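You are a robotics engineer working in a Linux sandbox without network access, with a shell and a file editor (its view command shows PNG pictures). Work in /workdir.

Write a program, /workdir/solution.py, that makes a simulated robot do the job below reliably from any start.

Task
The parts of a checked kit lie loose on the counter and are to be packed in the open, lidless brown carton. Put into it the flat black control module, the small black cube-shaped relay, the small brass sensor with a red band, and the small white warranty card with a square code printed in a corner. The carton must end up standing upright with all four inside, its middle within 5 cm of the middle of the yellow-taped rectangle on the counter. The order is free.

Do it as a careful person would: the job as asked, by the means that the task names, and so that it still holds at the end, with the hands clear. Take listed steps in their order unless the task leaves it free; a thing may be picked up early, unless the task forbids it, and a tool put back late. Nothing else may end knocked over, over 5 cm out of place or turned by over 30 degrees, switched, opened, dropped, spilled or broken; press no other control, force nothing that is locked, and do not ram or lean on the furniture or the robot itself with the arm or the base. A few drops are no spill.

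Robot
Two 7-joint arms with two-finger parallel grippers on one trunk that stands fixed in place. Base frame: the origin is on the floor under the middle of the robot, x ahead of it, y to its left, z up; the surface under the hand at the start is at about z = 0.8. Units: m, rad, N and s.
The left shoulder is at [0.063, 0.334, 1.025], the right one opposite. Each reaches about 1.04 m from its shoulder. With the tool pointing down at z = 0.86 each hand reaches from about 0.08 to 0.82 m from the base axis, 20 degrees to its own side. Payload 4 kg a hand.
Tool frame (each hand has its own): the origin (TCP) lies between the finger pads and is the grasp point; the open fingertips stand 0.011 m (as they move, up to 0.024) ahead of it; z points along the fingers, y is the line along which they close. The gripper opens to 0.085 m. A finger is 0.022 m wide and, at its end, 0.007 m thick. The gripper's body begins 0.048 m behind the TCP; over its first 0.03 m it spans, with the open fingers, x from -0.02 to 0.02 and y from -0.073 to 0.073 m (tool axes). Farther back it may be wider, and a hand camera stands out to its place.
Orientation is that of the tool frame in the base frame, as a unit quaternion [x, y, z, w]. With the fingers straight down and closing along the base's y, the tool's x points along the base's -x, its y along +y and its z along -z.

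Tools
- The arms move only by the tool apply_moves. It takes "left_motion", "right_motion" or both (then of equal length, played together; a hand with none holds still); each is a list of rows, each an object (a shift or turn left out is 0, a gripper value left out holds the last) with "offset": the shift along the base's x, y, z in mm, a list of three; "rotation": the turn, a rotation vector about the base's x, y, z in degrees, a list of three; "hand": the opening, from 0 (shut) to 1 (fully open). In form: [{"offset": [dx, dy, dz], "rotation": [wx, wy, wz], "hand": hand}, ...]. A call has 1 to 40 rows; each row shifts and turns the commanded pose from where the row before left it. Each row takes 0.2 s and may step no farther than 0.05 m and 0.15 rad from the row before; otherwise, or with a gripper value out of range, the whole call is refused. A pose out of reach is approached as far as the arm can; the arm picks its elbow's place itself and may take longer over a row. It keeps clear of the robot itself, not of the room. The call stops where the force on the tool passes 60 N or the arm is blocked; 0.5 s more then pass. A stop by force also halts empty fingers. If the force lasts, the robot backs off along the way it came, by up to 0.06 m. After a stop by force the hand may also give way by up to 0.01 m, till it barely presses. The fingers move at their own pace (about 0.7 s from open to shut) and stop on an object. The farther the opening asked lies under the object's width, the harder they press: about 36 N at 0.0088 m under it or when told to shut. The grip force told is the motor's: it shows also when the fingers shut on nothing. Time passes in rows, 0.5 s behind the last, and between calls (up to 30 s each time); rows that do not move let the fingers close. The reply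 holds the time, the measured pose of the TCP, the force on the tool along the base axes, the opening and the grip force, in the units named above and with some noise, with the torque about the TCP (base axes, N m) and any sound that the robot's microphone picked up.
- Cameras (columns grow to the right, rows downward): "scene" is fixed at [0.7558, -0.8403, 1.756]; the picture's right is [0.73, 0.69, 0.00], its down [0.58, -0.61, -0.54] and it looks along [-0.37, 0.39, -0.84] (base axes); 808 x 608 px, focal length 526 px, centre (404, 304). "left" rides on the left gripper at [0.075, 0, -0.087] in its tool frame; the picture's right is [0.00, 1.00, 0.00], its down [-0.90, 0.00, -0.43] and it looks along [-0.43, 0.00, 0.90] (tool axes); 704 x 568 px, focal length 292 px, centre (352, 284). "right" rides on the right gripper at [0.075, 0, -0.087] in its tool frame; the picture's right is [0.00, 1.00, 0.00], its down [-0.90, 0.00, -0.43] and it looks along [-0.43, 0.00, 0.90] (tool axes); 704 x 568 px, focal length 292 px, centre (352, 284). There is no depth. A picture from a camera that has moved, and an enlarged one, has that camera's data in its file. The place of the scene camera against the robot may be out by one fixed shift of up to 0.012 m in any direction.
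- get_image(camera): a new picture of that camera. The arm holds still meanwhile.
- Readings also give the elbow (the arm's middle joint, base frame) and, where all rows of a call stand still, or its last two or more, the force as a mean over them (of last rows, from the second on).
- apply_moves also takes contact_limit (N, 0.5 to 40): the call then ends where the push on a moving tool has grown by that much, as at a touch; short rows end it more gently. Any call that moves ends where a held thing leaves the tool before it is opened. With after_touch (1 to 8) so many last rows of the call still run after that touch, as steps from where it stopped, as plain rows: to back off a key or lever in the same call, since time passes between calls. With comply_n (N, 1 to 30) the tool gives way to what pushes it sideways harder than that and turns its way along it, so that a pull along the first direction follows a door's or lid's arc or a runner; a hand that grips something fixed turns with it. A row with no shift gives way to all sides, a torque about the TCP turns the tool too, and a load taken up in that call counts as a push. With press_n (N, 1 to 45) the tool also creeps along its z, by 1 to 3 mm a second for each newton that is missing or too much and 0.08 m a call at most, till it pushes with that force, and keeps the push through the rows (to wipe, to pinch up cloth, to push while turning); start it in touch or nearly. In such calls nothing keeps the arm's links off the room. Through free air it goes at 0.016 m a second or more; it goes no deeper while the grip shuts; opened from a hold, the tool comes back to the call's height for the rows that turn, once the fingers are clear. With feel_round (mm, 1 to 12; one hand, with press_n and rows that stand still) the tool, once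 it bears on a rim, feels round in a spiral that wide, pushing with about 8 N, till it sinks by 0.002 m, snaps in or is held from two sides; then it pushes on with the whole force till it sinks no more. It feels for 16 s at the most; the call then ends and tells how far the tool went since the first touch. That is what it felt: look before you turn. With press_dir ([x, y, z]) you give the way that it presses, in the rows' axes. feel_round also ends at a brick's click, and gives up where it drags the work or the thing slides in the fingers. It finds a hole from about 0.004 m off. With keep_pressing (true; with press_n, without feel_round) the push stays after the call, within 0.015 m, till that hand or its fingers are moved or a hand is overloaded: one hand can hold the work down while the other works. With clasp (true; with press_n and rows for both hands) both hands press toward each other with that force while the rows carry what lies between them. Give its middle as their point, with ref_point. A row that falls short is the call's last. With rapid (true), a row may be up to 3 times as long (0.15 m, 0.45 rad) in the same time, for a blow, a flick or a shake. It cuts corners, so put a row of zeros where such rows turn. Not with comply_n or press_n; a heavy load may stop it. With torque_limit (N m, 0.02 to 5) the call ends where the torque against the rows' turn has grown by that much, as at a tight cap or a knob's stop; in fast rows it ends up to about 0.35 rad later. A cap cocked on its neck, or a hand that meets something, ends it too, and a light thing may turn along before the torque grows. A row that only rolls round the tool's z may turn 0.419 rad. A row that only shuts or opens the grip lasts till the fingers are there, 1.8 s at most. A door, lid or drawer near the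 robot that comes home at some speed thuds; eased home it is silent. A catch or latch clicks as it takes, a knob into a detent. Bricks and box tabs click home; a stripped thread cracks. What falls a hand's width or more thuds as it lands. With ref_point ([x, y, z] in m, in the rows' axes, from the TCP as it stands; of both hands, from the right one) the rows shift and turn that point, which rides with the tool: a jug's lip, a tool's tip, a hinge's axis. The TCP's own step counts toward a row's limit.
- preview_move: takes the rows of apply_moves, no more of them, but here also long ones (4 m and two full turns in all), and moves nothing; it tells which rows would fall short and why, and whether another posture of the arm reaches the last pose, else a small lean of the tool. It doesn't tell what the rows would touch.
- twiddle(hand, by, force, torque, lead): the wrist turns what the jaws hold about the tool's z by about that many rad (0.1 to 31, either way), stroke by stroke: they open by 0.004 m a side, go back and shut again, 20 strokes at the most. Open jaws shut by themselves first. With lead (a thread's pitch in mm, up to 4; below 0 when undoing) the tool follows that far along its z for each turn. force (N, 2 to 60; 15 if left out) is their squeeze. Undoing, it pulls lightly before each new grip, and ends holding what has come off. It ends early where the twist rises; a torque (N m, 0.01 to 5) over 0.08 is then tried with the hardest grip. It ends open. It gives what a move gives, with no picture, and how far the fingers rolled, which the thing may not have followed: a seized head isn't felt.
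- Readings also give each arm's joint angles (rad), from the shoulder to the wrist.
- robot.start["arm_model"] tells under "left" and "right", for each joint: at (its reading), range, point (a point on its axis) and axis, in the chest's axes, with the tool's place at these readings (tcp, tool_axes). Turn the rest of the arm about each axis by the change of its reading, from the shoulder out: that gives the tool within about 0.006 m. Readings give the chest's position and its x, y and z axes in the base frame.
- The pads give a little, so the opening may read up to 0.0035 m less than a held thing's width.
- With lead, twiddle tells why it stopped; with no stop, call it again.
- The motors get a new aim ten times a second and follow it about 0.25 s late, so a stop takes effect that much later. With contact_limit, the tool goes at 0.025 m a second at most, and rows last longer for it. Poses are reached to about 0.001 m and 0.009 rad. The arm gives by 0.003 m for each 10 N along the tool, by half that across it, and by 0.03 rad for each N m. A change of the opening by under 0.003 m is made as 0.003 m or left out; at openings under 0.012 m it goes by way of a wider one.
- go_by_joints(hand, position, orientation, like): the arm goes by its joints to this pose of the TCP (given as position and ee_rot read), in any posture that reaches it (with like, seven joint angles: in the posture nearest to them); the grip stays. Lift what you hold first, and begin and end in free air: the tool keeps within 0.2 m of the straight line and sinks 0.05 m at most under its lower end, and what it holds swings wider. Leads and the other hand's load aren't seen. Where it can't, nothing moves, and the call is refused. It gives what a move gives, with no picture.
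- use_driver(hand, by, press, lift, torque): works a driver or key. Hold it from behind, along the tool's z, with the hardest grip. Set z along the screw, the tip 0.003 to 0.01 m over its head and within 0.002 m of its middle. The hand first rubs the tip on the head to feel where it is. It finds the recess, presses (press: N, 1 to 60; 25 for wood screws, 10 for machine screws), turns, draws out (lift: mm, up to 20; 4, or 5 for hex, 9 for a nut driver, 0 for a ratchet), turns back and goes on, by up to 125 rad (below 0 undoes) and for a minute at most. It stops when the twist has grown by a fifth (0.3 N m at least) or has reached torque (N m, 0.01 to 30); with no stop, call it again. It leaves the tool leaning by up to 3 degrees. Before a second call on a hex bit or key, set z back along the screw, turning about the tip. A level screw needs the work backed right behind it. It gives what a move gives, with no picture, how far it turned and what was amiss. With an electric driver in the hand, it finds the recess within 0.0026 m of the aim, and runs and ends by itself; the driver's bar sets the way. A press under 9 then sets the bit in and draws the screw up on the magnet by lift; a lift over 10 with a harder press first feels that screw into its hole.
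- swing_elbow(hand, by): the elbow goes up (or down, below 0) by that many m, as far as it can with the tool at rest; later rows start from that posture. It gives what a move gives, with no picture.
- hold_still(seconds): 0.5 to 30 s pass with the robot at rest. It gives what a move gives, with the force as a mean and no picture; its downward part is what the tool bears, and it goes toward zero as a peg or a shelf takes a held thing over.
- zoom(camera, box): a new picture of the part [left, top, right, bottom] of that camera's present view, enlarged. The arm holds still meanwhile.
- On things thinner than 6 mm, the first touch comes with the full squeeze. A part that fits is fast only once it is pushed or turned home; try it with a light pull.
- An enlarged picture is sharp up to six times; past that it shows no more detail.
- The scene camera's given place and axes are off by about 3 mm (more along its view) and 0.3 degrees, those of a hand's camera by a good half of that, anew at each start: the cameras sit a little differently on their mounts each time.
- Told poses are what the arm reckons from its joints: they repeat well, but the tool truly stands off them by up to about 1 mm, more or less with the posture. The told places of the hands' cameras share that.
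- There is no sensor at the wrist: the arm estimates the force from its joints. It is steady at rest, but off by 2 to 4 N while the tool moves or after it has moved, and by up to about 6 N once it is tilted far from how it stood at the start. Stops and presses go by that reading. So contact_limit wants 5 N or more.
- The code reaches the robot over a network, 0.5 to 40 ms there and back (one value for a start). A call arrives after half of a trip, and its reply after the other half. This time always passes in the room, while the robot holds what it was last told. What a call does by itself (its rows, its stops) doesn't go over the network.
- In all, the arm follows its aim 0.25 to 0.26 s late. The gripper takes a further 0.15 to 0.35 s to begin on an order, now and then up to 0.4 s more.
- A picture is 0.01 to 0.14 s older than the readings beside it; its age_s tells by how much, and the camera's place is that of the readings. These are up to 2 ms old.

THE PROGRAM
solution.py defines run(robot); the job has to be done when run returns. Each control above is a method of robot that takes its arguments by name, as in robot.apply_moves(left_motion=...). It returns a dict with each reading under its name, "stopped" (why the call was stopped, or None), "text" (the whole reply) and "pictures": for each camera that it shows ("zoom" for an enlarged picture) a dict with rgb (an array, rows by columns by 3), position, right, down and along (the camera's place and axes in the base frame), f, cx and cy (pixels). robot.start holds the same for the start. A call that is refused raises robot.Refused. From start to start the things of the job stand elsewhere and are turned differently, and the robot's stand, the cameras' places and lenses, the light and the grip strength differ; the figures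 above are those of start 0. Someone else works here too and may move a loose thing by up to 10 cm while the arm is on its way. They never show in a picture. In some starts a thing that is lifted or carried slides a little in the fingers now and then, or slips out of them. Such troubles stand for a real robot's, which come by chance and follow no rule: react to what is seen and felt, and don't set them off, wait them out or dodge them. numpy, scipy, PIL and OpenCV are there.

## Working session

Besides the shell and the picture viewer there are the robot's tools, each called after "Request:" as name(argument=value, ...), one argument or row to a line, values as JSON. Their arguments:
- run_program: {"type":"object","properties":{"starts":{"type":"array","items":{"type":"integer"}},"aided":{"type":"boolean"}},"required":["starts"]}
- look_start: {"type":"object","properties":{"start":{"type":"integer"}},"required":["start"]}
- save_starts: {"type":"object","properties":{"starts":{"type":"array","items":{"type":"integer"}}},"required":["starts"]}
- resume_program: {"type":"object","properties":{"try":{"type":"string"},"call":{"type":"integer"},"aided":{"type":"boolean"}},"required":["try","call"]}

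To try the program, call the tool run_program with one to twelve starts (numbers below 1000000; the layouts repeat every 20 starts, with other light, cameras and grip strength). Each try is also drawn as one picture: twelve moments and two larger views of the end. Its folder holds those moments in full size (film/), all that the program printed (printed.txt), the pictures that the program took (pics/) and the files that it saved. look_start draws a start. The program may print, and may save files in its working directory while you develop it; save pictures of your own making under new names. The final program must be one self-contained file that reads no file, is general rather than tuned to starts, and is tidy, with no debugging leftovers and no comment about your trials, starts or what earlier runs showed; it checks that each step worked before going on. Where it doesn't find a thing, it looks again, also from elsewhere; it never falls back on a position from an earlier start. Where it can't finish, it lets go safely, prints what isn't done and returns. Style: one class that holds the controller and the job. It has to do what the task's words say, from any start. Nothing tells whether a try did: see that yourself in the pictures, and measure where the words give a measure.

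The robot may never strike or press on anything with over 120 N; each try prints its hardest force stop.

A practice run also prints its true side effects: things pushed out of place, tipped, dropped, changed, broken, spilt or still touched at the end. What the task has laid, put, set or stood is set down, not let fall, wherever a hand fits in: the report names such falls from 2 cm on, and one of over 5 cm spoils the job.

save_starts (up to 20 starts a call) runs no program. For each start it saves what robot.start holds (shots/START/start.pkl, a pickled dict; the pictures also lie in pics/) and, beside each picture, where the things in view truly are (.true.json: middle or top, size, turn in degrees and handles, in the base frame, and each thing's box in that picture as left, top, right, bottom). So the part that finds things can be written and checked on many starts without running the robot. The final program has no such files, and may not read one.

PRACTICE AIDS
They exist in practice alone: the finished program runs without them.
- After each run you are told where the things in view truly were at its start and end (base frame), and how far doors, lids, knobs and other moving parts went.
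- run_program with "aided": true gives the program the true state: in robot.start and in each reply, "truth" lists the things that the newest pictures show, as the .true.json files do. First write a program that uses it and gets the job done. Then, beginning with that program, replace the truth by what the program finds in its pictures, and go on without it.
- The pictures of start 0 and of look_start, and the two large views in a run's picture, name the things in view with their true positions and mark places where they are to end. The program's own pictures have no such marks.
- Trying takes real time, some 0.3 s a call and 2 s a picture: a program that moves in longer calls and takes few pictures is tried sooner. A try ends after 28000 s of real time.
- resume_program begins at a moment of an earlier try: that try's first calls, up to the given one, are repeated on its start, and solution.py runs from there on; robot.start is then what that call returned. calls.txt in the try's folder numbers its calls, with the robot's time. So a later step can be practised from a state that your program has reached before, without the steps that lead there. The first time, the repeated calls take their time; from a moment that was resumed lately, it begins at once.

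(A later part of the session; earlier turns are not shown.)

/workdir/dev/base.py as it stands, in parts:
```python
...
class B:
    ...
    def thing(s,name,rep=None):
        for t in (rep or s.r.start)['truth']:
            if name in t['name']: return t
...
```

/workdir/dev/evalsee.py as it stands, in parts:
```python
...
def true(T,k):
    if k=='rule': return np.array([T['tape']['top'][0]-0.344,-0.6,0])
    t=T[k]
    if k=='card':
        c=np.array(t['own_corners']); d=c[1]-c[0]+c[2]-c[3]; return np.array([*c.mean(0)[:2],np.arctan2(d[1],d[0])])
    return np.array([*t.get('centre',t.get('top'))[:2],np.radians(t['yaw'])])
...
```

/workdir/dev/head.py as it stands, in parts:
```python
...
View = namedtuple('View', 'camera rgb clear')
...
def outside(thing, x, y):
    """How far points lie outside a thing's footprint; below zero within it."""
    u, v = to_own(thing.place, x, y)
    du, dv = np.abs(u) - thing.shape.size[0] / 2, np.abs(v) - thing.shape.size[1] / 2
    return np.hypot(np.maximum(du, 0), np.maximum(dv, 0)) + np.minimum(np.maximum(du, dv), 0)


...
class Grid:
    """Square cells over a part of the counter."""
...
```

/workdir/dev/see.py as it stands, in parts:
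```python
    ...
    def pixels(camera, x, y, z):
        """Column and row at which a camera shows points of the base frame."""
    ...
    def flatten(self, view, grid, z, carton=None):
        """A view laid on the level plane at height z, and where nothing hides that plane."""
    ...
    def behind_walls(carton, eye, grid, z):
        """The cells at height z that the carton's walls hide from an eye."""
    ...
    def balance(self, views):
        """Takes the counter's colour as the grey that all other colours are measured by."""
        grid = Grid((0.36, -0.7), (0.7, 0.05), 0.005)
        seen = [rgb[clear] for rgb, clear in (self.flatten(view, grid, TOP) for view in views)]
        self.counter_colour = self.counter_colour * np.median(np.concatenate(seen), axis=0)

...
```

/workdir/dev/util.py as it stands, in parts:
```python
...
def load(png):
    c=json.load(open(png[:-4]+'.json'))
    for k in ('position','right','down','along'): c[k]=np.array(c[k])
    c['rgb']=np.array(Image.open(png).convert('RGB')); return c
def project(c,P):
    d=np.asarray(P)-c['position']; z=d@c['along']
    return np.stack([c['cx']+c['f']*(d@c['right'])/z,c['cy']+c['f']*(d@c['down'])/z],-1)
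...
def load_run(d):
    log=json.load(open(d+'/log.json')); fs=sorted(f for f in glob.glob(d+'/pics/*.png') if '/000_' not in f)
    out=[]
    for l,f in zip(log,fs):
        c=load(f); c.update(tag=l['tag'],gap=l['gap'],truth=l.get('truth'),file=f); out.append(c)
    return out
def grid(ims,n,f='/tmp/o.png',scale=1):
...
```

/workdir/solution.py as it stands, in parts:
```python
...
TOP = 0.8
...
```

```bash
cd /workdir
cat > dev/t5.py <<'E'
__name__='x'
exec(open('dev/evalsee.py').read())
def loft(*sections):
    points = []
    for a, b in zip(sections, sections[1:]):
        for behind, x0, x1, y0, y1 in np.linspace(a, b, 2 + int((b[0] - a[0]) / 6)):
            points += product(np.linspace(x0, x1, 2 + int((x1 - x0) / 8)), np.linspace(y0, y1, 2 + int((y1 - y0) / 8)), [-behind])
    return np.array(points) / 1000
def tip_reach(gap): return np.interp(gap, [0, 0.02, 0.035, 0.051, 0.07, 0.085], [0.0245, 0.0243, 0.023, 0.0203, 0.016, 0.0115])
def jaws(gap):
    g, tip = gap * 500, tip_reach(gap) * 1000
    knuckle, width = np.interp(g, [0, 21, 42], [63, 74, 88]), np.interp(g, [0, 21, 42], [62, 68, 69])
    pad = loft((-tip, -11, 11, g, g + 7), (6 - tip, -11, 11, g, g + 13), (39 - tip, -11, 11, g, g + 13))
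    links = loft((39 - tip, -14, 14, g, g + 32), (knuckle, -20, 20, 10, width), (100, -20, 20, 10, 45))
    return [pad, links, pad * [1, -1, 1], links * [1, -1, 1], loft((48, -20, 20, -35, 35), (100, -20, 20, -45, 45))]
def toolpose(c):
    y=c['right']; z=0.903*c['along']-0.43*c['down']; z/=np.linalg.norm(z); x=np.cross(y,z); R=np.c_[x,y,z]
    return c['position']-R@[0.075,0,-0.087],R
def mk2(c,load=None):
    p,R=toolpose(c); m=np.zeros((568,704),np.uint8); m[2:-2,2:-2]=1
    for s in jaws(c['gap'])+([load] if load is not None else []):
        uv=np.stack(P.pixels(c,*(s@R.T+p).T),1)
        cv2.fillConvexPoly(m,cv2.convexHull(np.int32(uv)),0)
    return View(c,c['rgb'],cv2.erode(m,np.ones((21,21),np.uint8)) if 0 else cv2.erode(m,np.ones((21,21),np.uint8),borderValue=1))
if len(sys.argv)>1:
    R=load_run('runs/004_start0'); R2=load_run('runs/005_start5')
    ims=[]
    for c in [R[i] for i in (1,13,15,29,31)]+[R2[4]]:
        v=mk2(c); im=c['rgb'].copy(); im=(255*(im/255.)**0.7).astype(np.uint8); im[cv2.morphologyEx(v.clear,cv2.MORPH_GRADIENT,np.ones((3,3)))>0]=(0,255,0); ims.append(im)
    grid(ims,3,scale=0.7)
E
python3 dev/t5.py 1; sed -n '/over t/,$p' runs/004_start0/printed.txt | tail -24 | cut -c1-260
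```

```text
shut t 178.7 [ 0.209 -0.632  0.8    1.575  1.567 -0.003] gap 0.0015 gf 36.1 F [-2.3, -4.5, -4.2]
held t 182.8 [ 0.36  -0.632  0.951  1.563  1.571 -0.009] gap 0.0015 gf 35.7 F [-1.5, -5.2, -4.7]
     card [0.398, -0.632, 0.949] None None [[0.36, -0.579, 0.95], [0.36, -0.684, 0.95], [0.435, -0.685, 0.948], [0.435, -0.58, 0.945]]
over t 189.3 [ 0.594 -0.632  0.97   3.137  0.001 -0.7  ] gap 0.0011 gf 35.7 F [-0.5, -0.6, -0.8]
     card [0.596, -0.654, 0.943] None None [[0.543, -0.631, 0.973], [0.648, -0.631, 0.973], [0.649, -0.677, 0.914], [0.544, -0.677, 0.913]]
     carton [0.596, -0.611, 0.844] -90.0 0 
down t 193.3 [ 0.597 -0.611  0.892  3.148  0.002 -0.692] gap 0.0011 gf 35.4 F [-1.8, -1.0, -1.8]
     card [0.598, -0.634, 0.865] None None [[0.546, -0.611, 0.895], [0.651, -0.611, 0.895], [0.651, -0.656, 0.835], [0.546, -0.657, 0.835]]
     carton [0.596, -0.611, 0.844] -90.0 0 
down t 195.3 [ 0.596 -0.623  0.875  3.137 -0.004 -0.7  ] gap 0.0011 gf 35.6 F [-1.5, -1.5, -2.0]
     card [0.598, -0.647, 0.849] None None [[0.545, -0.623, 0.878], [0.65, -0.623, 0.878], [0.65, -0.672, 0.82], [0.545, -0.673, 0.821]]
     carton [0.596, -0.611, 0.844] -90.0 0 
open t 196.5 [ 0.596 -0.623  0.875  3.137 -0.004 -0.7  ] gap 0.0243 gf 0.1 F [-1.6, -1.5, -1.9]
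     card [0.603, -0.675, 0.823] None None [[0.551, -0.644, 0.843], [0.656, -0.643, 0.842], [0.656, -0.707, 0.804], [0.551, -0.708, 0.804]]
     carton [0.596, -0.611, 0.844] -90.0 0 
open t 197.9 [ 0.596 -0.617  0.868  3.137 -0.004 -0.7  ] gap 0.0243 gf 0.1 F [-1.4, 0.2, -1.0]
     card [0.603, -0.675, 0.823] None None [[0.551, -0.644, 0.843], [0.656, -0.643, 0.842], [0.656, -0.707, 0.804], [0.551, -0.708, 0.804]]
     carton [0.596, -0.611, 0.844] -90.0 0 
open t 200.7 [ 0.596 -0.615  0.9    3.148  0.002 -0.7  ] gap 0.0243 gf 0.0 F [-1.0, -2.6, -0.8]
     card [0.603, -0.675, 0.823] None None [[0.551, -0.644, 0.843], [0.656, -0.643, 0.842], [0.656, -0.707, 0.804], [0.551, -0.708, 0.804]]
     carton [0.596, -0.611, 0.844] -90.0 0 
placed t 205.8 [ 0.547 -0.611  1.02   3.148  0.006  0.002] gap 0.0851 gf 0.0 F [1.0, -1.7, 1.7]
     card [0.603, -0.675, 0.823] None None [[0.551, -0.644, 0.843], [0.656, -0.643, 0.842], [0.656, -0.707, 0.804], [0.551, -0.708, 0.804]]
     carton [0.596, -0.611, 0.844] -90.0 0 
```

View /tmp/o.png

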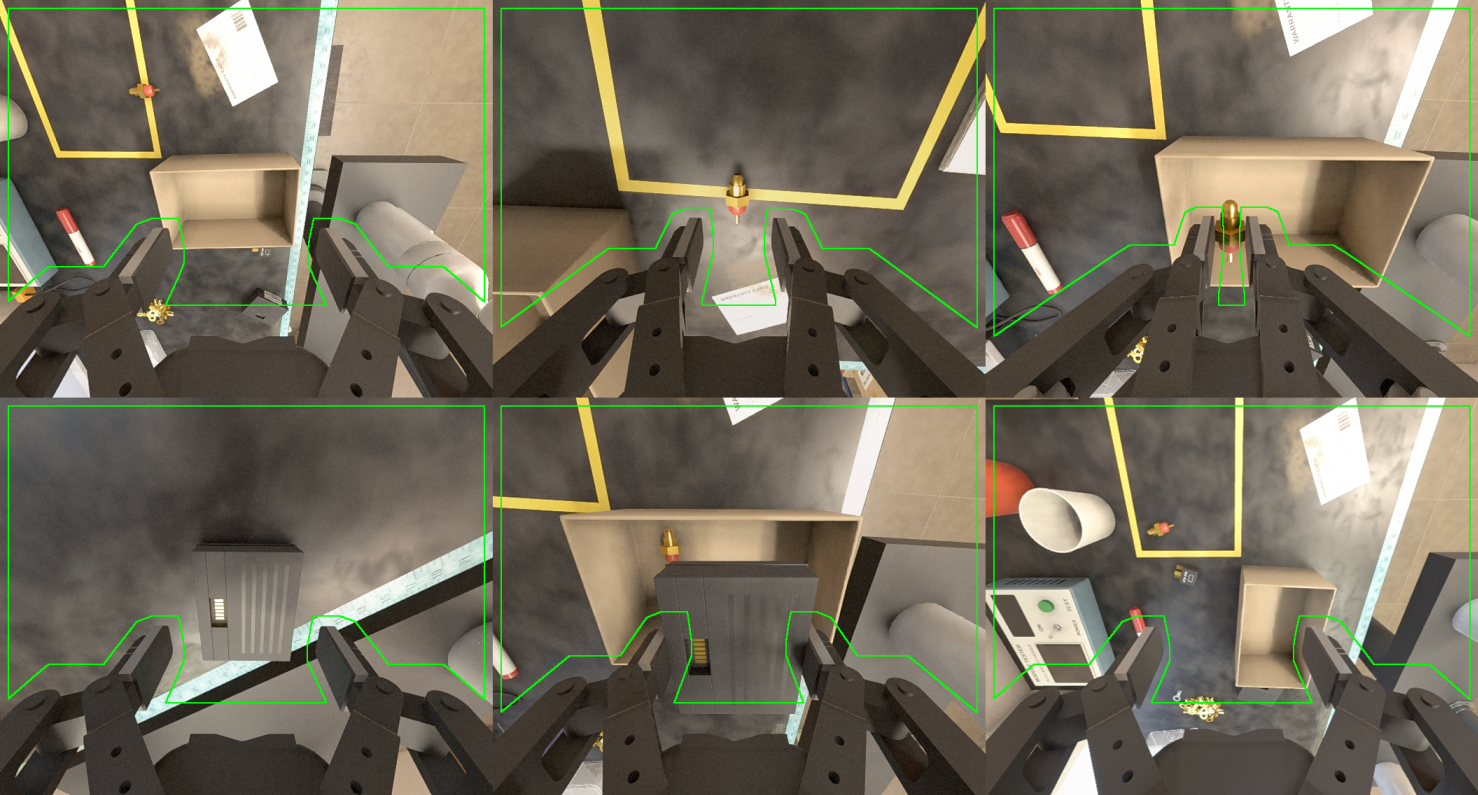

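```bash
cd /workdir; cat > dev/t6.py <<'E'
import sys; sys.argv=sys.argv[:1]
exec(open('dev/t5.py').read())
def heights(p,views):
    grid = Grid((0.2, -0.9), (1.0, 0.2), 0.004)
    height = np.zeros(grid.x.shape, np.float32)
    marks=[]
    for view in views:
        rgb=cv2.GaussianBlur(view.rgb,(0,0),1).astype(np.float32)/p.counter_colour
        odd=(rgb.max(axis=2)>1.9)|(np.ptp(rgb,axis=2)>0.4*rgb.max(axis=2)+0.15)
        marks.append(cv2.dilate(odd.astype(np.uint8),np.ones((3,3),np.uint8)))
    for z in np.arange(0,0.125,0.008):
        seen=np.zeros(grid.x.shape); free=np.zeros(grid.x.shape)
        for view,m in zip(views,marks):
            u,v=p.pixels(view.camera,grid.x,grid.y,np.float32(TOP+z))
            c=(cv2.remap(view.clear,u,v,cv2.INTER_NEAREST)>0)&~p.behind_walls(p.things['carton'],view.camera['position'],grid,TOP+z)
            seen+=c; free+=c&(cv2.remap(m,u,v,cv2.INTER_NEAREST)==0)
        solid=(seen>0)&(free<=0.2*seen)
        if z==0:
            for k,t in p.things.items():
                o=outside(t,grid.x,grid.y)
                solid&=(np.abs(o+0.006)>0.012) if k=='tape' else grid.x>t.place[0]+0.02 if k=='rule' else o>0.008
            foot=ndimage.binary_dilation(ndimage.binary_opening(solid),iterations=3)
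        height[solid&foot]=z
    return grid,height
ims=[]
for d in sorted(glob.glob('runs/00[45]*')):
    R=load_run(d); T=R[9]['truth']; p=P(); p.counter_colour=np.ones(3,np.float32)
    p.things={k:Thing(SHAPES[k][0],true(T,k),1) for k in SHAPES}
    V=[mk2(c) for c in R[:10]]; p.balance(V)
    t0=time.time(); g,h=heights(p,V); print(time.time()-t0)
    im=cv2.applyColorMap(np.uint8(h/0.12*255),cv2.COLORMAP_JET)[...,::-1].copy(); im[h==0]=30
    for k,t in p.things.items(): im[np.abs(outside(t,g.x,g.y))<0.002]=255
    ims.append(im[::-1,::-1])
    if len(ims)==1:
        S=[p.flatten(v,g,TOP) for v in V]; S=np.array([np.where(c[...,None],r,np.nan) for r,c in S]); first=np.nan_to_num(np.nanmin(S,0))[::-1,::-1]*60
grid(ims+[first],3,scale=1.9)
E
python3 dev/t6.py 2>&1 | tail -3
```

```text
0.7404935359954834
0.7394232749938965
0.7481915950775146
```

View /tmp/o.png

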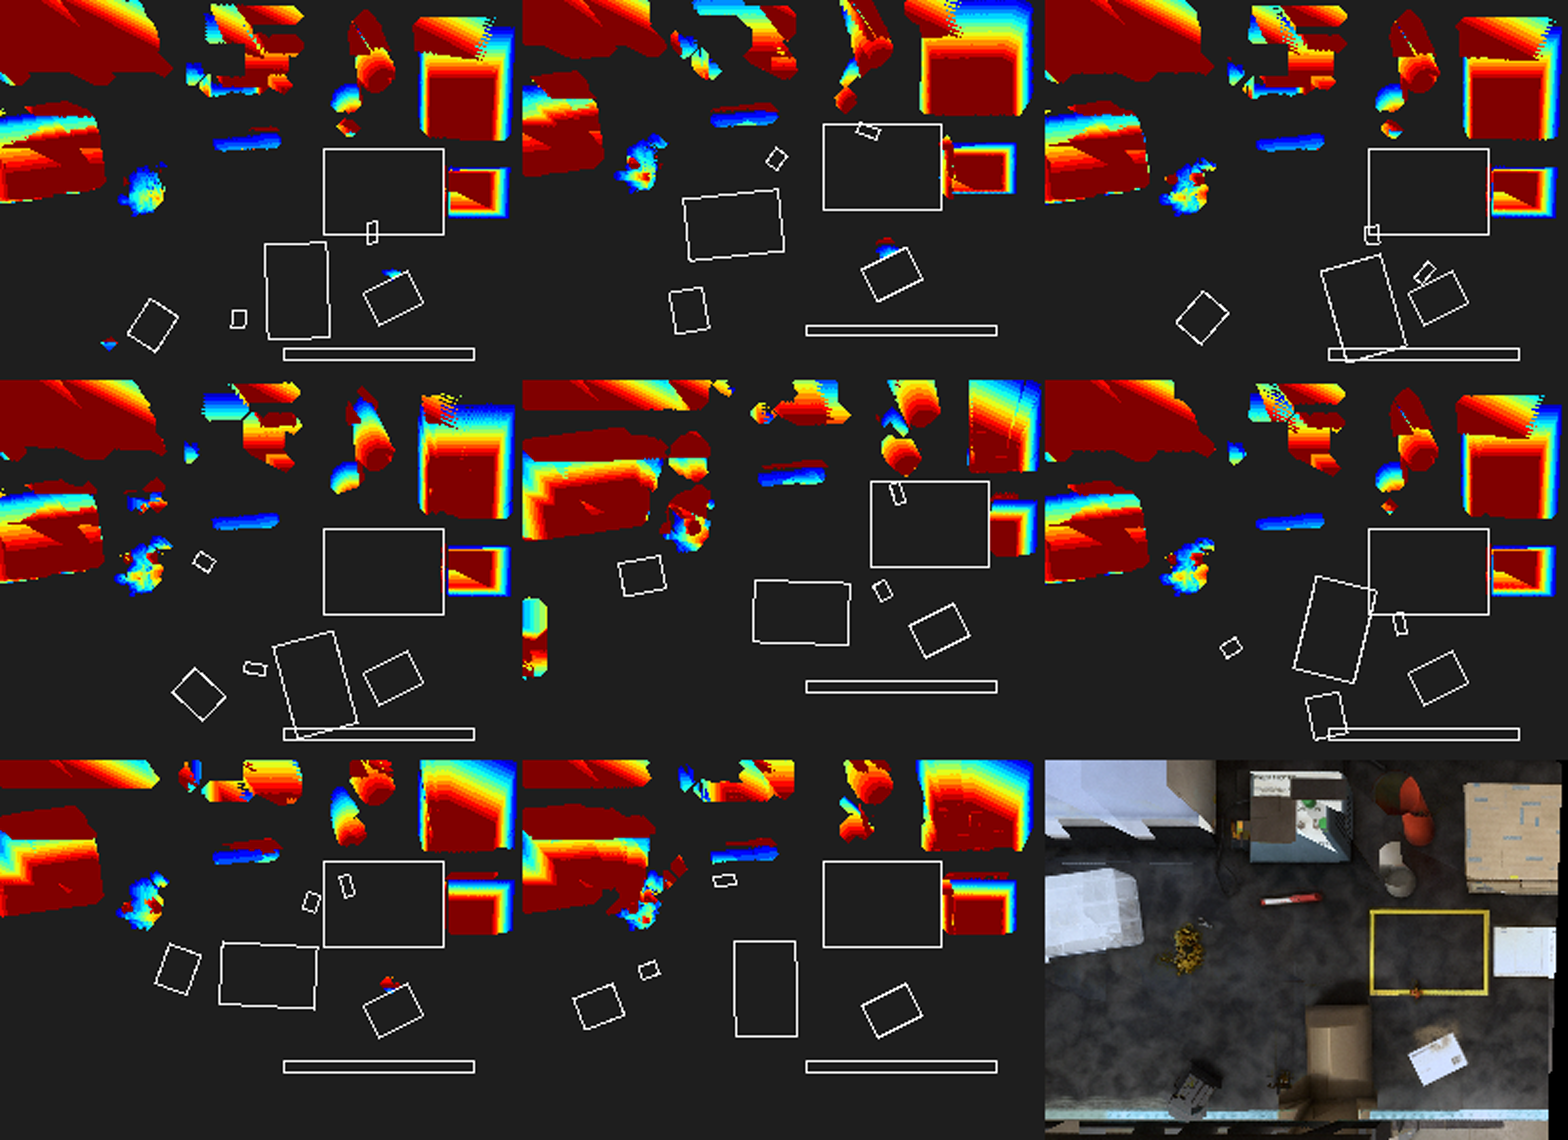

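```bash
cd /workdir; cat > dev/t7.py <<'E'
import sys; sys.argv=sys.argv[:1]
exec(open('dev/t5.py').read())
ims=[]
for d in ['runs/004_start0','runs/005_start1','runs/005_start19']:
    R=load_run(d); T=R[9]['truth']; p=P(); p.counter_colour=np.ones(3,np.float32)
    V=[mk2(c) for c in R[:10]]; p.balance(V)
    t=true(T,'tape')[:2]+[0.145,0.06]
    g=Grid(t-0.06,t+0.06,0.0005)
    for z in (0.074,0.08,0.086,0.092,0.098):
        S=[p.flatten(v,g,TOP+z) for v in V]; S=np.array([np.where(c[...,None],r,np.nan) for r,c in S]); im=np.nan_to_num(np.nanmean(S,0))*55
        im[::20,::4]=(0,255,0); im[::4,::20]=(0,255,0); ims.append(im)
R=load_run('runs/004_start0'); p=P(); p.counter_colour=np.ones(3,np.float32); p.balance([mk2(c) for c in R[:10]])
for i in (25,33,38,49,52): ims.append(cv2.resize(R[i]['rgb'][0:450,130:580],(240,240),interpolation=cv2.INTER_AREA))
grid(ims,5,scale=1.25)
c=R[52]; print(p.counter_colour)
for n,P3 in (('card',[0.603,-0.675,0.823]),('card',[0.58,-0.66,0.833]),('floor',[0.6,-0.53,0.804]),('wall',[0.66,-0.6,0.85]),('wall',[0.6,-0.512,0.85]),('wall',[0.6,-0.71,0.86]),('mod',[0.6,-0.61,0.83])):
    u,v=project(c,P3).astype(int); print(n,(np.median(c['rgb'][v-3:v+4,u-3:u+4].reshape(-1,3),0)/p.counter_colour).round(2))
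E
python3 dev/t7.py 2>&1 | tail -8
```

```text
[68. 62. 54.]
card [3.47 3.47 3.43]
card [3.1  3.02 2.93]
floor [1.28 1.1  0.87]
wall [2.79 2.52 2.07]
wall [1.63 1.37 1.09]
wall [2.38 2.15 1.74]
mod [1.78 1.47 0.7 ]
```

View /tmp/o.png

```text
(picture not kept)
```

```bash
cd /workdir; ls dev; python3 - <<'E'
import pickle,numpy as np
st=pickle.load(open('shots/0/start.pkl','rb')); print(list(st)); print(st['arm_model']['right']['range']); print({k:(v if k!='rgb' else v.shape) for k,v in st['pictures']['right'].items()})
E
grep -v '^    ' runs/004_start0/printed.txt | cut -c1-200 | head -50
```

```text
aided_v1.py
base.py
evalsee.py
head.py
see.py
t1.py
t2.py
t3.py
t4.py
t5.py
t6.py
t7.py
util.py
['stopped', 'text', 'time_s', 'left_position', 'left_ee_rot', 'left_contact_force', 'left_torque', 'left_finger_gap', 'left_gripper_force', 'left_joint angles', 'left_elbow', 'right_position', 'right_ee_rot', 'right_contact_force', 'right_torque', 'right_finger_gap', 'right_gripper_force', 'right_joint angles', 'right_elbow', 'chest position', 'chest axes', 'pictures', 'arm_model']
[[-3.05433, 3.05433], [-2.19911, 2.19911], [-3.05433, 3.05433], [0.03491, 2.53073], [-3.05433, 3.05433], [-2.04204, 2.04204], [-3.05433, 3.05433]]
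{'position': array([ 0.309 , -0.4932,  1.1967]), 'right': array([0.0029, 1.    , 0.003 ]), 'down': array([ 0.9043, -0.004 ,  0.4271]), 'along': array([ 0.4271,  0.0014, -0.9043]), 'f': 291.5, 'cx': 352.0, 'cy': 284.0, 'age_s': 0.106, 'rgb': (568, 704, 3)}
pre t 37.1 [ 0.507 -0.586  0.874  3.212  0.     0.   ] gap 0.0437 gf 0.2 F [-0.8, -1.0, 0.2]
shut t 41.0 [ 0.509 -0.586  0.829  3.212  0.     0.   ] gap 0.0209 gf 35.7 F [0.0, -0.3, 1.0]
lifted t 43.2 [ 0.507 -0.586  0.946  3.212  0.     0.   ] gap 0.0209 gf 35.9 F [-0.7, -1.3, -1.3]
over t 47.0 [ 0.43  -0.453  0.945  1.605 -0.     0.003] gap 0.0209 gf 35.2 F [-1.2, 0.3, 0.8]
  t 55.4 STOP stopped in row 8 (right hand): the force on the tool changed by as much as was asked; the commanded pose now lies on the row's line, as far along as t err [ 0.    -0.001  0.009  0.002  0
down t 55.4 [ 0.431 -0.453  0.833  1.608  0.261  0.008] gap 0.0209 gf 35.7 F [-1.2, -2.0, 0.5]
placed t 60.2 [ 0.385 -0.428  1.001  1.596  0.003  0.   ] gap 0.0847 gf 0.1 F [-0.2, 0.4, -0.9]
pre t 70.1 [ 0.326 -0.305  0.873  3.054 -0.002  0.006] gap 0.0502 gf 0.1 F [-2.1, -1.0, -1.1]
shut t 73.8 [ 0.327 -0.305  0.827  3.054 -0.004 -0.002] gap 0.0281 gf 35.7 F [-1.2, -0.8, 1.0]
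lifted t 75.9 [ 0.325 -0.305  0.944  3.062  0.    -0.   ] gap 0.0281 gf 36.0 F [0.4, -0.3, -1.3]
over t 79.3 [ 0.429 -0.402  0.944  1.619 -0.001 -0.001] gap 0.0281 gf 35.6 F [-1.6, -0.6, -0.1]
  t 87.5 STOP stopped in row 7 (right hand): the force on the tool changed by as much as was asked; the commanded pose now lies on the row's line, as far along as t err [ 0.     0.     0.01   0.     0
down t 87.5 [ 0.428 -0.402  0.833  1.624  0.262  0.011] gap 0.0281 gf 36.0 F [-0.2, -0.9, 0.7]
placed t 92.6 [ 0.385 -0.431  1.     1.625  0.    -0.003] gap 0.0851 gf 0.1 F [0.5, -0.5, -0.5]
pre t 101.4 [ 0.313 -0.124  0.865  2.57  -0.001  0.002] gap 0.0851 gf 0.0 F [-3.0, -0.4, 0.1]
shut t 105.9 [ 0.313 -0.124  0.82   2.561 -0.004  0.001] gap 0.0699 gf 35.4 F [-2.0, 0.1, 0.4]
lifted t 108.2 [ 0.314 -0.124  0.945  2.566  0.006  0.   ] gap 0.0699 gf 35.6 F [-1.3, 1.0, -0.5]
over t 111.4 [ 0.367 -0.434  0.944  1.623 -0.001  0.001] gap 0.0699 gf 35.4 F [-0.7, 0.1, -2.2]
  t 119.5 STOP stopped in row 8 (right hand): the force on the tool changed by as much as was asked; the commanded pose now lies on the row's line, as far along as t err [-0.     0.     0.008  0.001  
down t 119.5 [ 0.367 -0.433  0.824  1.625  0.001 -0.001] gap 0.0699 gf 35.1 F [-1.1, -1.6, 0.6]
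placed t 124.1 [ 0.385 -0.432  1.     1.625  0.001 -0.001] gap 0.0851 gf 0.2 F [-0.3, -1.5, -0.1]
shut t 132.7 [ 0.382 -0.369  0.882  3.194 -0.004  0.006] gap 0.0027 gf 30.5 F [-2.2, -0.1, 0.1]
lifted t 134.5 [ 0.382 -0.369  0.908  3.194  0.002  0.002] gap 0.0027 gf 30.8 F [-3.4, -1.0, -3.1]
there t 140.1 [ 0.532 -0.609  0.907  4.711  0.004 -0.001] gap 0.0027 gf 30.9 F [0.8, -0.2, -1.8]
  t 142.9 STOP stopped in row 10 (right hand): the force on the tool changed by as much as was asked; the commanded pose now lies on the row's line, as far along as  err [0.    0.    0.005 0.006 0.001
down t 142.9 [ 0.532 -0.61   0.882  4.718  0.001  0.001] gap 0.0027 gf 31.3 F [-1.0, -0.7, -1.1]
placed t 146.4 [ 0.531 -0.609  1.     4.71   0.003 -0.   ] gap 0.03 gf 0.1 F [-0.2, -0.9, 0.6]
  t 159.7 STOP stopped in row 6 (right hand): the force on the tool changed by as much as was asked; the commanded pose now lies on the row's line, as far along as t err [ 0.    -0.     0.008  0.001 -
  t 166.1 STOP None err [-0.002  0.002 -0.003  0.006 -0.     0.002] q [-0.833, 0.269, 0.19, 1.97, -0.065, 0.909, 1.061]
slid t 166.1 [ 0.26  -0.628  0.927  3.148 -0.     0.002] gap 0.0513 gf 0.0 F [-1.0, 0.3, -0.4]
shut t 178.7 [ 0.209 -0.632  0.8    1.575  1.567 -0.003] gap 0.0015 gf 36.1 F [-2.3, -4.5, -4.2]
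held t 182.8 [ 0.36  -0.632  0.951  1.563  1.571 -0.009] gap 0.0015 gf 35.7 F [-1.5, -5.2, -4.7]
over t 189.3 [ 0.594 -0.632  0.97   3.137  0.001 -0.7  ] gap 0.0011 gf 35.7 F [-0.5, -0.6, -0.8]
down t 193.3 [ 0.597 -0.611  0.892  3.148  0.002 -0.692] gap 0.0011 gf 35.4 F [-1.8, -1.0, -1.8]
down t 195.3 [ 0.596 -0.623  0.875  3.137 -0.004 -0.7  ] gap 0.0011 gf 35.6 F [-1.5, -1.5, -2.0]
open t 196.5 [ 0.596 -0.623  0.875  3.137 -0.004 -0.7  ] gap 0.0243 gf 0.1 F [-1.6, -1.5, -1.9]
open t 197.9 [ 0.596 -0.617  0.868  3.137 -0.004 -0.7  ] gap 0.0243 gf 0.1 F [-1.4, 0.2, -1.0]
open t 200.7 [ 0.596 -0.615  0.9    3.148  0.002 -0.7  ] gap 0.0243 gf 0.0 F [-1.0, -2.6, -0.8]
placed t 205.8 [ 0.547 -0.611  1.02   3.148  0.006  0.002] gap 0.0851 gf 0.0 F [1.0, -1.7, 1.7]
```

```bash
cd /workdir; cat > dev/p1.py <<'E'
"""Packs the kit into the carton and stands the carton in the taped rectangle.

The right arm does the work and its camera does the looking. A thing's place is (x, y, yaw). A tool pose is
(x, y, z, yaw, lean x, lean y): fingers straight down, turned by yaw, then tilted toward the lean vector by its length.
"""
from collections import Counter, namedtuple
from itertools import product

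import cv2
import numpy as np
from scipy import ndimage
from scipy.spatial.transform import Rotation

TOP = 0.8          # height of the counter
FLOOR = 0.004      # thickness of the carton's floor
WALL = 0.003       # thickness of the carton's walls
OPEN = 0.085       # widest opening of the jaws
CARRY = 0.945      # tool height at which a held part clears the carton
ROOM = 0.007       # clearance wanted around the hand
OVERHANG = 0.031   # how far the card is slid over the counter's edge
WORK_AREA = (0.2, -0.85), (0.88, 0.2)
PARTS = ('sensor', 'relay', 'module')

Shape = namedtuple('Shape', 'size plane least terms')
Thing = namedtuple('Thing', 'shape place base score')
View = namedtuple('View', 'camera rgb clear')
Grasp = namedtuple('Grasp', 'pose width opening')


class Setback(Exception):
    """A step did not work out."""


def unit(angle):
    return np.array([np.cos(angle), np.sin(angle)])


def wrap(angle, period=2 * np.pi):
    return (angle + period / 2) % period - period / 2


def ramp(value, low, high):
    return np.clip((value - low) / (high - low), 0, 1)


def to_base(place, x, y):
    """Base coordinates of a point given in a thing's own frame."""
    c, s = unit(place[2])
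    return place[0] + c * x - s * y, place[1] + s * x + c * y


def to_own(place, x, y):
    """A thing's own coordinates of a point given in the base frame."""
    c, s = unit(place[2])
    return c * (x - place[0]) + s * (y - place[1]), c * (y - place[1]) - s * (x - place[0])


def outside(thing, x, y):
    """How far points lie outside a thing's footprint; below zero within it."""
    u, v = to_own(thing.place, x, y)
    if thing.shape is TUB:
        return np.hypot(u, v) - TUB.size[0] / 2
    du, dv = np.abs(u) - thing.shape.size[0] / 2, np.abs(v) - thing.shape.size[1] / 2
    return np.hypot(np.maximum(du, 0), np.maximum(dv, 0)) + np.minimum(np.maximum(du, dv), 0)


def top_of(thing):
    return thing.base + thing.shape.size[2]


def clearance(beside, above):
    """The least distance from a solid of points that lie so far beside it and so far above its top."""
    return (np.hypot(np.maximum(beside, 0), np.maximum(above, 0)) + np.minimum(np.maximum(beside, above), 0)).min()


def tool_axes(pose):
    tilt, turn = Rotation.from_rotvec([pose[5], -pose[4], 0]), Rotation.from_rotvec([0, 0, pose[3]])
    return (tilt * turn).as_matrix() * [-1, 1, -1]


def raised(pose, height):
    return pose + [0, 0, height, 0, 0, 0]


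def loft(*sections):
    """Points that fill a solid given by cross-sections (z, x0, x1, y0, y1; mm)."""
    points = []
    for a, b in zip(sections, sections[1:]):
        for z, x0, x1, y0, y1 in np.linspace(a, b, 2 + int(abs(b[0] - a[0]) / 6)):
            points += product(np.linspace(x0, x1, 2 + int((x1 - x0) / 8)),
                              np.linspace(y0, y1, 2 + int((y1 - y0) / 8)), [z])
    return np.array(points) / 1000


def points_of(thing):
    """Points that fill a thing's bounding box, in the base frame."""
    x, y, z = np.multiply(thing.shape.size, (500, 500, 1000))
    points = loft((0, -x, x, -y, y), (z, -x, x, -y, y))
    return np.c_[(*to_base(thing.place, points[:, 0], points[:, 1]), points[:, 2] + thing.base)]


def tip_reach(gap):
    """How far the fingertips stand ahead of the tool's origin."""
    return np.interp(gap, [0, 0.02, 0.035, 0.051, 0.07, OPEN], [0.0245, 0.0243, 0.023, 0.0203, 0.016, 0.0115])


def jaws(gap):
    """The pads, links and palm of the gripper, each as points in the tool frame."""
    g, tip = gap * 500, tip_reach(gap) * 1000
    knuckle, span = np.interp(g, [0, 21, 42], [-63, -74, -88]), np.interp(g, [0, 21, 42], [62, 68, 69])
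    pad = loft((tip, -11, 11, g, g + 7), (tip - 6, -11, 11, g, g + 13), (tip - 39, -11, 11, g, g + 13))
    links = loft((tip - 39, -14, 14, g, g + 32), (knuckle, -20, 20, 10, span), (-100, -20, 20, 10, 45))
    palm = loft((-56, -20, 20, -35, 35), (-100, -20, 20, -45, 45))
    return [pad, links, pad * [1, -1, 1], links * [1, -1, 1], palm]


def hand_points(gap):
    """The whole hand with its cameras, as points in the tool frame."""
    return np.vstack(jaws(gap) + [loft((-83, -55, 98, -22, 22), (-120, -55, 98, -22, 22)),
                                  loft((-100, -38, 38, -42, 42), (-137, -42, 77, -45, 45))])


def term(cue, *boxes):
    """A cue that is expected on boxes (x0, x1, y0, y1; mm, own frame), as its name and sample points."""
    points = []
    for x0, x1, y0, y1 in boxes:
        most = 24 if x0 == x1 or y0 == y1 else 6
        counts = [int(min(most, 1 + span / 2)) for span in (x1 - x0, y1 - y0)]
        points += product(np.linspace(x0, x1, counts[0]), np.linspace(y0, y1, counts[1]))
    return cue, np.array(points) / 1000


def ring(cue, radius, start=0, end=360):
    return cue, unit(np.radians(np.linspace(start, end, 24))).T * radius / 1000


def outline(x0, x1, y0, y1):
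    """The four straight edges of a rectangle."""
    return ([term('edge x', (x, x, y0 + 2, y1 - 2)) for x in (x0, x1)]
            + [term('edge y', (x0 + 2, x1 - 2, y, y)) for y in (y0, y1)])


def sides(cue, x, y, width):
    """A cue along each side of a centred rectangle with half sizes x and y, in a band that reaches inward."""
    return [term(cue, box) for box in ((-x, width - x, -y, y), (x - width, x, -y, y),
                                       (-x, x, -y, width - y), (-x, x, y - width, y))]


def black_block(length, width, height, least):
    x, y = length / 2, width / 2
    return Shape((length / 1000, width / 1000, height / 1000), height / 1000, least,
                 outline(-x, x, -y, y) + [term('black', (3 - x, x - 3, 3 - y, y - 3))])


# The ways each thing can lie: its size, the height at which it is matched, the least score and what it looks like.
TUB = Shape((0.076, 0.076, 0.087), 0.086, 0.55,
            [ring('edge y' if a % 180 else 'edge x', 37, a - 20, a + 20) for a in range(0, 360, 90)]
            + [ring('white', 35.5), ring('not red', 30)])
SHAPES = {
    'carton': [Shape((0.2, 0.13, 0.088), 0.088, 0.62, outline(-99.5, 99.5, -64.5, 64.5) + sides('brown', 95, 60, 8))],
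    'tape': [Shape((0.25, 0.18, 0.0), 0.0, 0.6, sides('brass', 123, 88, 8) + outline(-125, 125, -90, 90))],
    'rule': [Shape((0.022, 0.4, 0.0), 0.0, 0.5,
                   [term('edge x', (x, x, -200, 200)) for x in (-11, 11)]
                   + [term('teal', (-8, 8, -200, 200)), term('black', (15, 25, -200, 200))])],
    'tub': [TUB],
    'card': [Shape((0.105, 0.075, 0.001), 0.0, 0.62,
                   outline(-52.5, 52.5, -37.5, 37.5) + [term('white', (-48, 48, -33, 33))]
                   + sides('not white', 60, 45, 3))],
    'module': [black_block(88, 70, 26, 0.58), black_block(88, 26, 70, 0.7), black_block(70, 26, 88, 0.7)],
    'relay': [Shape((0.028, 0.037, 0.026), 0.026, 0.58,
                    outline(-14, 14, -18.5, 7) + [term('black', (-11, 11, -16, 4)), term('brass', (-6, 6, 10, 16))])],
    'sensor': [Shape((0.021, 0.044, 0.018), 0.01, 0.58,
                     [term('red', (-5, 5, 4, 11)), term('not red', (-14, -11, 4, 12), (11, 14, 4, 12)),
                      term('not red', (-6, 6, 17, 22)), term('not red', (-7, 7, -8, -2)),
                      term('brass', (-8, 8, -4, -1)), term('brass', (-3, 3, -20, -8)),
                      term('not brass', (-9, -4, 17, 23), (4, 9, 17, 23)),
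                      term('edge x', (-7.5, -7.5, 4, 10), (7.5, 7.5, 4, 10)),
                      term('edge x', (-5, -5, -20, -8), (5, 5, -20, -8)),
                      term('edge x', (-1.5, -1.5, 16, 21), (1.5, 1.5, 16, 21)),
                      term('edge y', (-10, -7, -6, -6), (7, 10, -6, -6), (-2, 2, -22, -22))])],
}

# Where each part is held along its own y, and where it goes: along and across the carton from its middle.
HOLD = {'sensor': -0.003, 'relay': -0.004, 'module': 0.0}
SLOT = {'sensor': (0.055, -0.028), 'relay': (0.055, 0.028), 'module': (-0.025, -0.007)}


class Grid:
    """Square cells over a part of the counter."""

    def __init__(self, low, high, cell):
        self.low, self.cell = np.array(low, float), cell
        self.x, self.y = np.meshgrid(np.arange(low[0], high[0], cell, dtype=np.float32),
                                     np.arange(low[1], high[1], cell, dtype=np.float32), indexing='ij')

    def read(self, values, x, y):
        return ndimage.map_coordinates(values, (np.array([x, y]) - self.low[:, None]) / self.cell,
                                       order=1, mode='nearest')


E
cat > dev/p2.py <<'E'
class Packer:
    """The controller and the job."""

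    def __init__(self, robot):
        self.robot = robot
        self.now = robot.start
        arm = robot.start['arm_model']['right']
        joints = np.array(arm['point'])
        self.shoulder = joints[1] + robot.start['chest position']
        self.hand_length = np.linalg.norm(arm['tcp'] - joints[5])
        self.reach = np.linalg.norm(joints[3] - joints[1]) + np.linalg.norm(joints[5] - joints[3]) - 0.02
        self.camera_shift = np.zeros(3)
        self.counter_colour = np.ones(3, np.float32)
        self.things = {}
        self.packed = set()
        self.clutter = None
        self.load = None

    # ------------------------------------------------------------------ moving

    def azimuth(self, point):
        return np.arctan2(point[1] - self.shoulder[1], point[0] - self.shoulder[0])

    def pose(self):
        """The measured tool pose, with the yaw unwound by the last joint."""
        position = self.now['right_position']
        _, y, z = Rotation.from_quat(self.now['right_ee_rot']).as_matrix().T
        flat = max(np.hypot(z[0], z[1]), 1e-9)
        lean = z[:2] / flat * np.arctan2(flat, -z[2])
        y = Rotation.from_rotvec([-lean[1], lean[0], 0]).apply(y)
        rough = self.azimuth(position) + np.pi + self.now['right_joint angles'][6]
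        return np.array([*position, rough + wrap(np.arctan2(-y[0], y[1]) - rough), *lean])

    def twist(self, point, yaw):
        """How far a yaw turns the last joint from the middle of its range."""
        return yaw - self.azimuth(point) - np.pi + 0.2

    def handy(self, point, yaw, period=np.pi):
        """The yaw, give or take whole periods, that leaves the last joint the most room."""
        twist = self.twist(point, yaw)
        return yaw - twist + wrap(twist, period)

    def in_reach(self, pose):
        return 0.27 < np.linalg.norm(pose[:3] - self.hand_length * tool_axes(pose)[:, 2] - self.shoulder) < self.reach

    def reachable(self, point, yaw, lean=(0, 0)):
        """A pose at the point, leaning outward or inward no more than it takes to bring it in reach."""
        outward = unit(self.azimuth(point))
        poses = (np.array([*point, yaw, *(lean + sign * extra * outward)])
                 for extra in np.arange(0, 0.7, 0.01) for sign in (1, -1))
        return next(filter(self.in_reach, poses), np.array([*point, yaw, *lean]))

    def move(self, *poses, step=0.04, turn=0.12, gap=None, **options):
        """Goes through the poses in straight lines; returns why it was stopped, if it was."""
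        path = [self.pose()]
        for goal in poses:
            change = goal - path[-1]
            size = max(np.linalg.norm(change[:3]) / step, (abs(change[3]) + np.linalg.norm(change[4:])) / turn)
            path += list(np.linspace(path[-1], goal, int(size) + 2)[1:])
        rows = [{'offset': (1000 * (b - a)[:3]).tolist(),
                 'rotation': Rotation.from_matrix(tool_axes(b) @ tool_axes(a).T).as_rotvec(degrees=True).tolist()}
                for a, b in zip(path, path[1:])]
        if gap is not None:
            rows[0]['hand'] = float(min(gap / OPEN, 1))
        if not options:
            rows += [{}, {}]
        for first in range(0, len(rows), 40):
            self.now = self.robot.apply_moves(right_motion=rows[first:first + 40], **options)
            if self.now['stopped']:
                break
        return self.now['stopped']

    def go(self, *poses, **options):
        """A move that has to arrive, with whatever is held still in the jaws."""
        stopped = self.move(*poses, **options)
        self.check_hold()
        if stopped or np.linalg.norm((self.pose() - poses[-1])[:3]) > 0.01:
            raise Setback(f'the hand did not arrive ({stopped})')

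    def travel(self, pose, gap=None):
        """Goes to a pose above the things on the counter, straight up at first if the hand is low."""
        here = self.pose()
        way = [self.reachable((*here[:2], CARRY), here[3], here[4:])] if here[2] < CARRY - 0.015 else []
        self.go(*way, pose, gap=gap, step=0.04 if self.load is None else 0.03)

    def touch_down(self, pose, slow=0.02):
        """Lowers the hand toward a pose till it touches; returns the height that was left to go."""
        if self.pose()[2] < pose[2] + slow or not self.move(raised(pose, slow), step=0.005, contact_limit=8):
            self.move(pose, step=0.002, contact_limit=5)
        return self.pose()[2] - pose[2]

    def grip(self, gap):
        self.now = self.robot.apply_moves(right_motion=[{'hand': float(min(gap / OPEN, 1))}])
        return self.now['right_finger_gap']

    def take(self, name, points, least, most):
        """Shuts the jaws on a thing whose width lies between two bounds, and notes where its points are held."""
        gap = self.grip(0)
        if not least < gap < most:
            self.grip(gap + 0.014)
            raise Setback(f'the jaws shut to {1000 * gap:.1f} mm, which is not the {name}')
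        pose = self.pose()
        self.load = Load(name, (points - pose[:3]) @ tool_axes(pose), min(least, 0.5 * gap))

    def check_hold(self):
        """Notices a thing that has left the jaws, and expects it below the hand from then on."""
        if self.load is None:
            return
        if self.now['stopped']:
            self.grip(0)
        if self.now['right_finger_gap'] < self.load.least:
            name, pose = self.load.name, self.pose()
            middle = pose[:3] + tool_axes(pose) @ self.load.points.mean(axis=0)
            self.things[name] = self.things[name]._replace(place=np.r_[middle[:2], self.things[name].place[2]])
            self.load = None
            raise Setback(f'the {name} slipped out of the jaws')

    def release(self, gap):
        self.load = None
        self.grip(gap)

    def let_go(self):
        """Sets down whatever is held, right below the hand, and lifts the hand clear."""
        if self.load is not None:
            pose = self.pose()
            lowest = (self.load.points @ tool_axes(pose).T)[:, 2].min()
            self.touch_down(raised(pose, TOP - 0.004 - lowest - pose[2]))
            self.release(self.now['right_finger_gap'] + 0.014)
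        pose = self.pose()
        self.move(self.reachable((*pose[:2], max(pose[2], 0.98)), pose[3], pose[4:]), step=0.02)

    def park_left_arm(self):
        shift = (np.array([0.4, 0.3, 1.15]) - self.now['left_position']) * 1000 / 14
        self.now = self.robot.apply_moves(left_motion=[{'offset': shift.tolist(), 'rotation': [0, 0, -3]}] * 14)

E
sed -i "s/^Grasp = namedtuple.*/Load = namedtuple('Load', 'name points least')/" dev/p1.py
```

```text
(no output)
```

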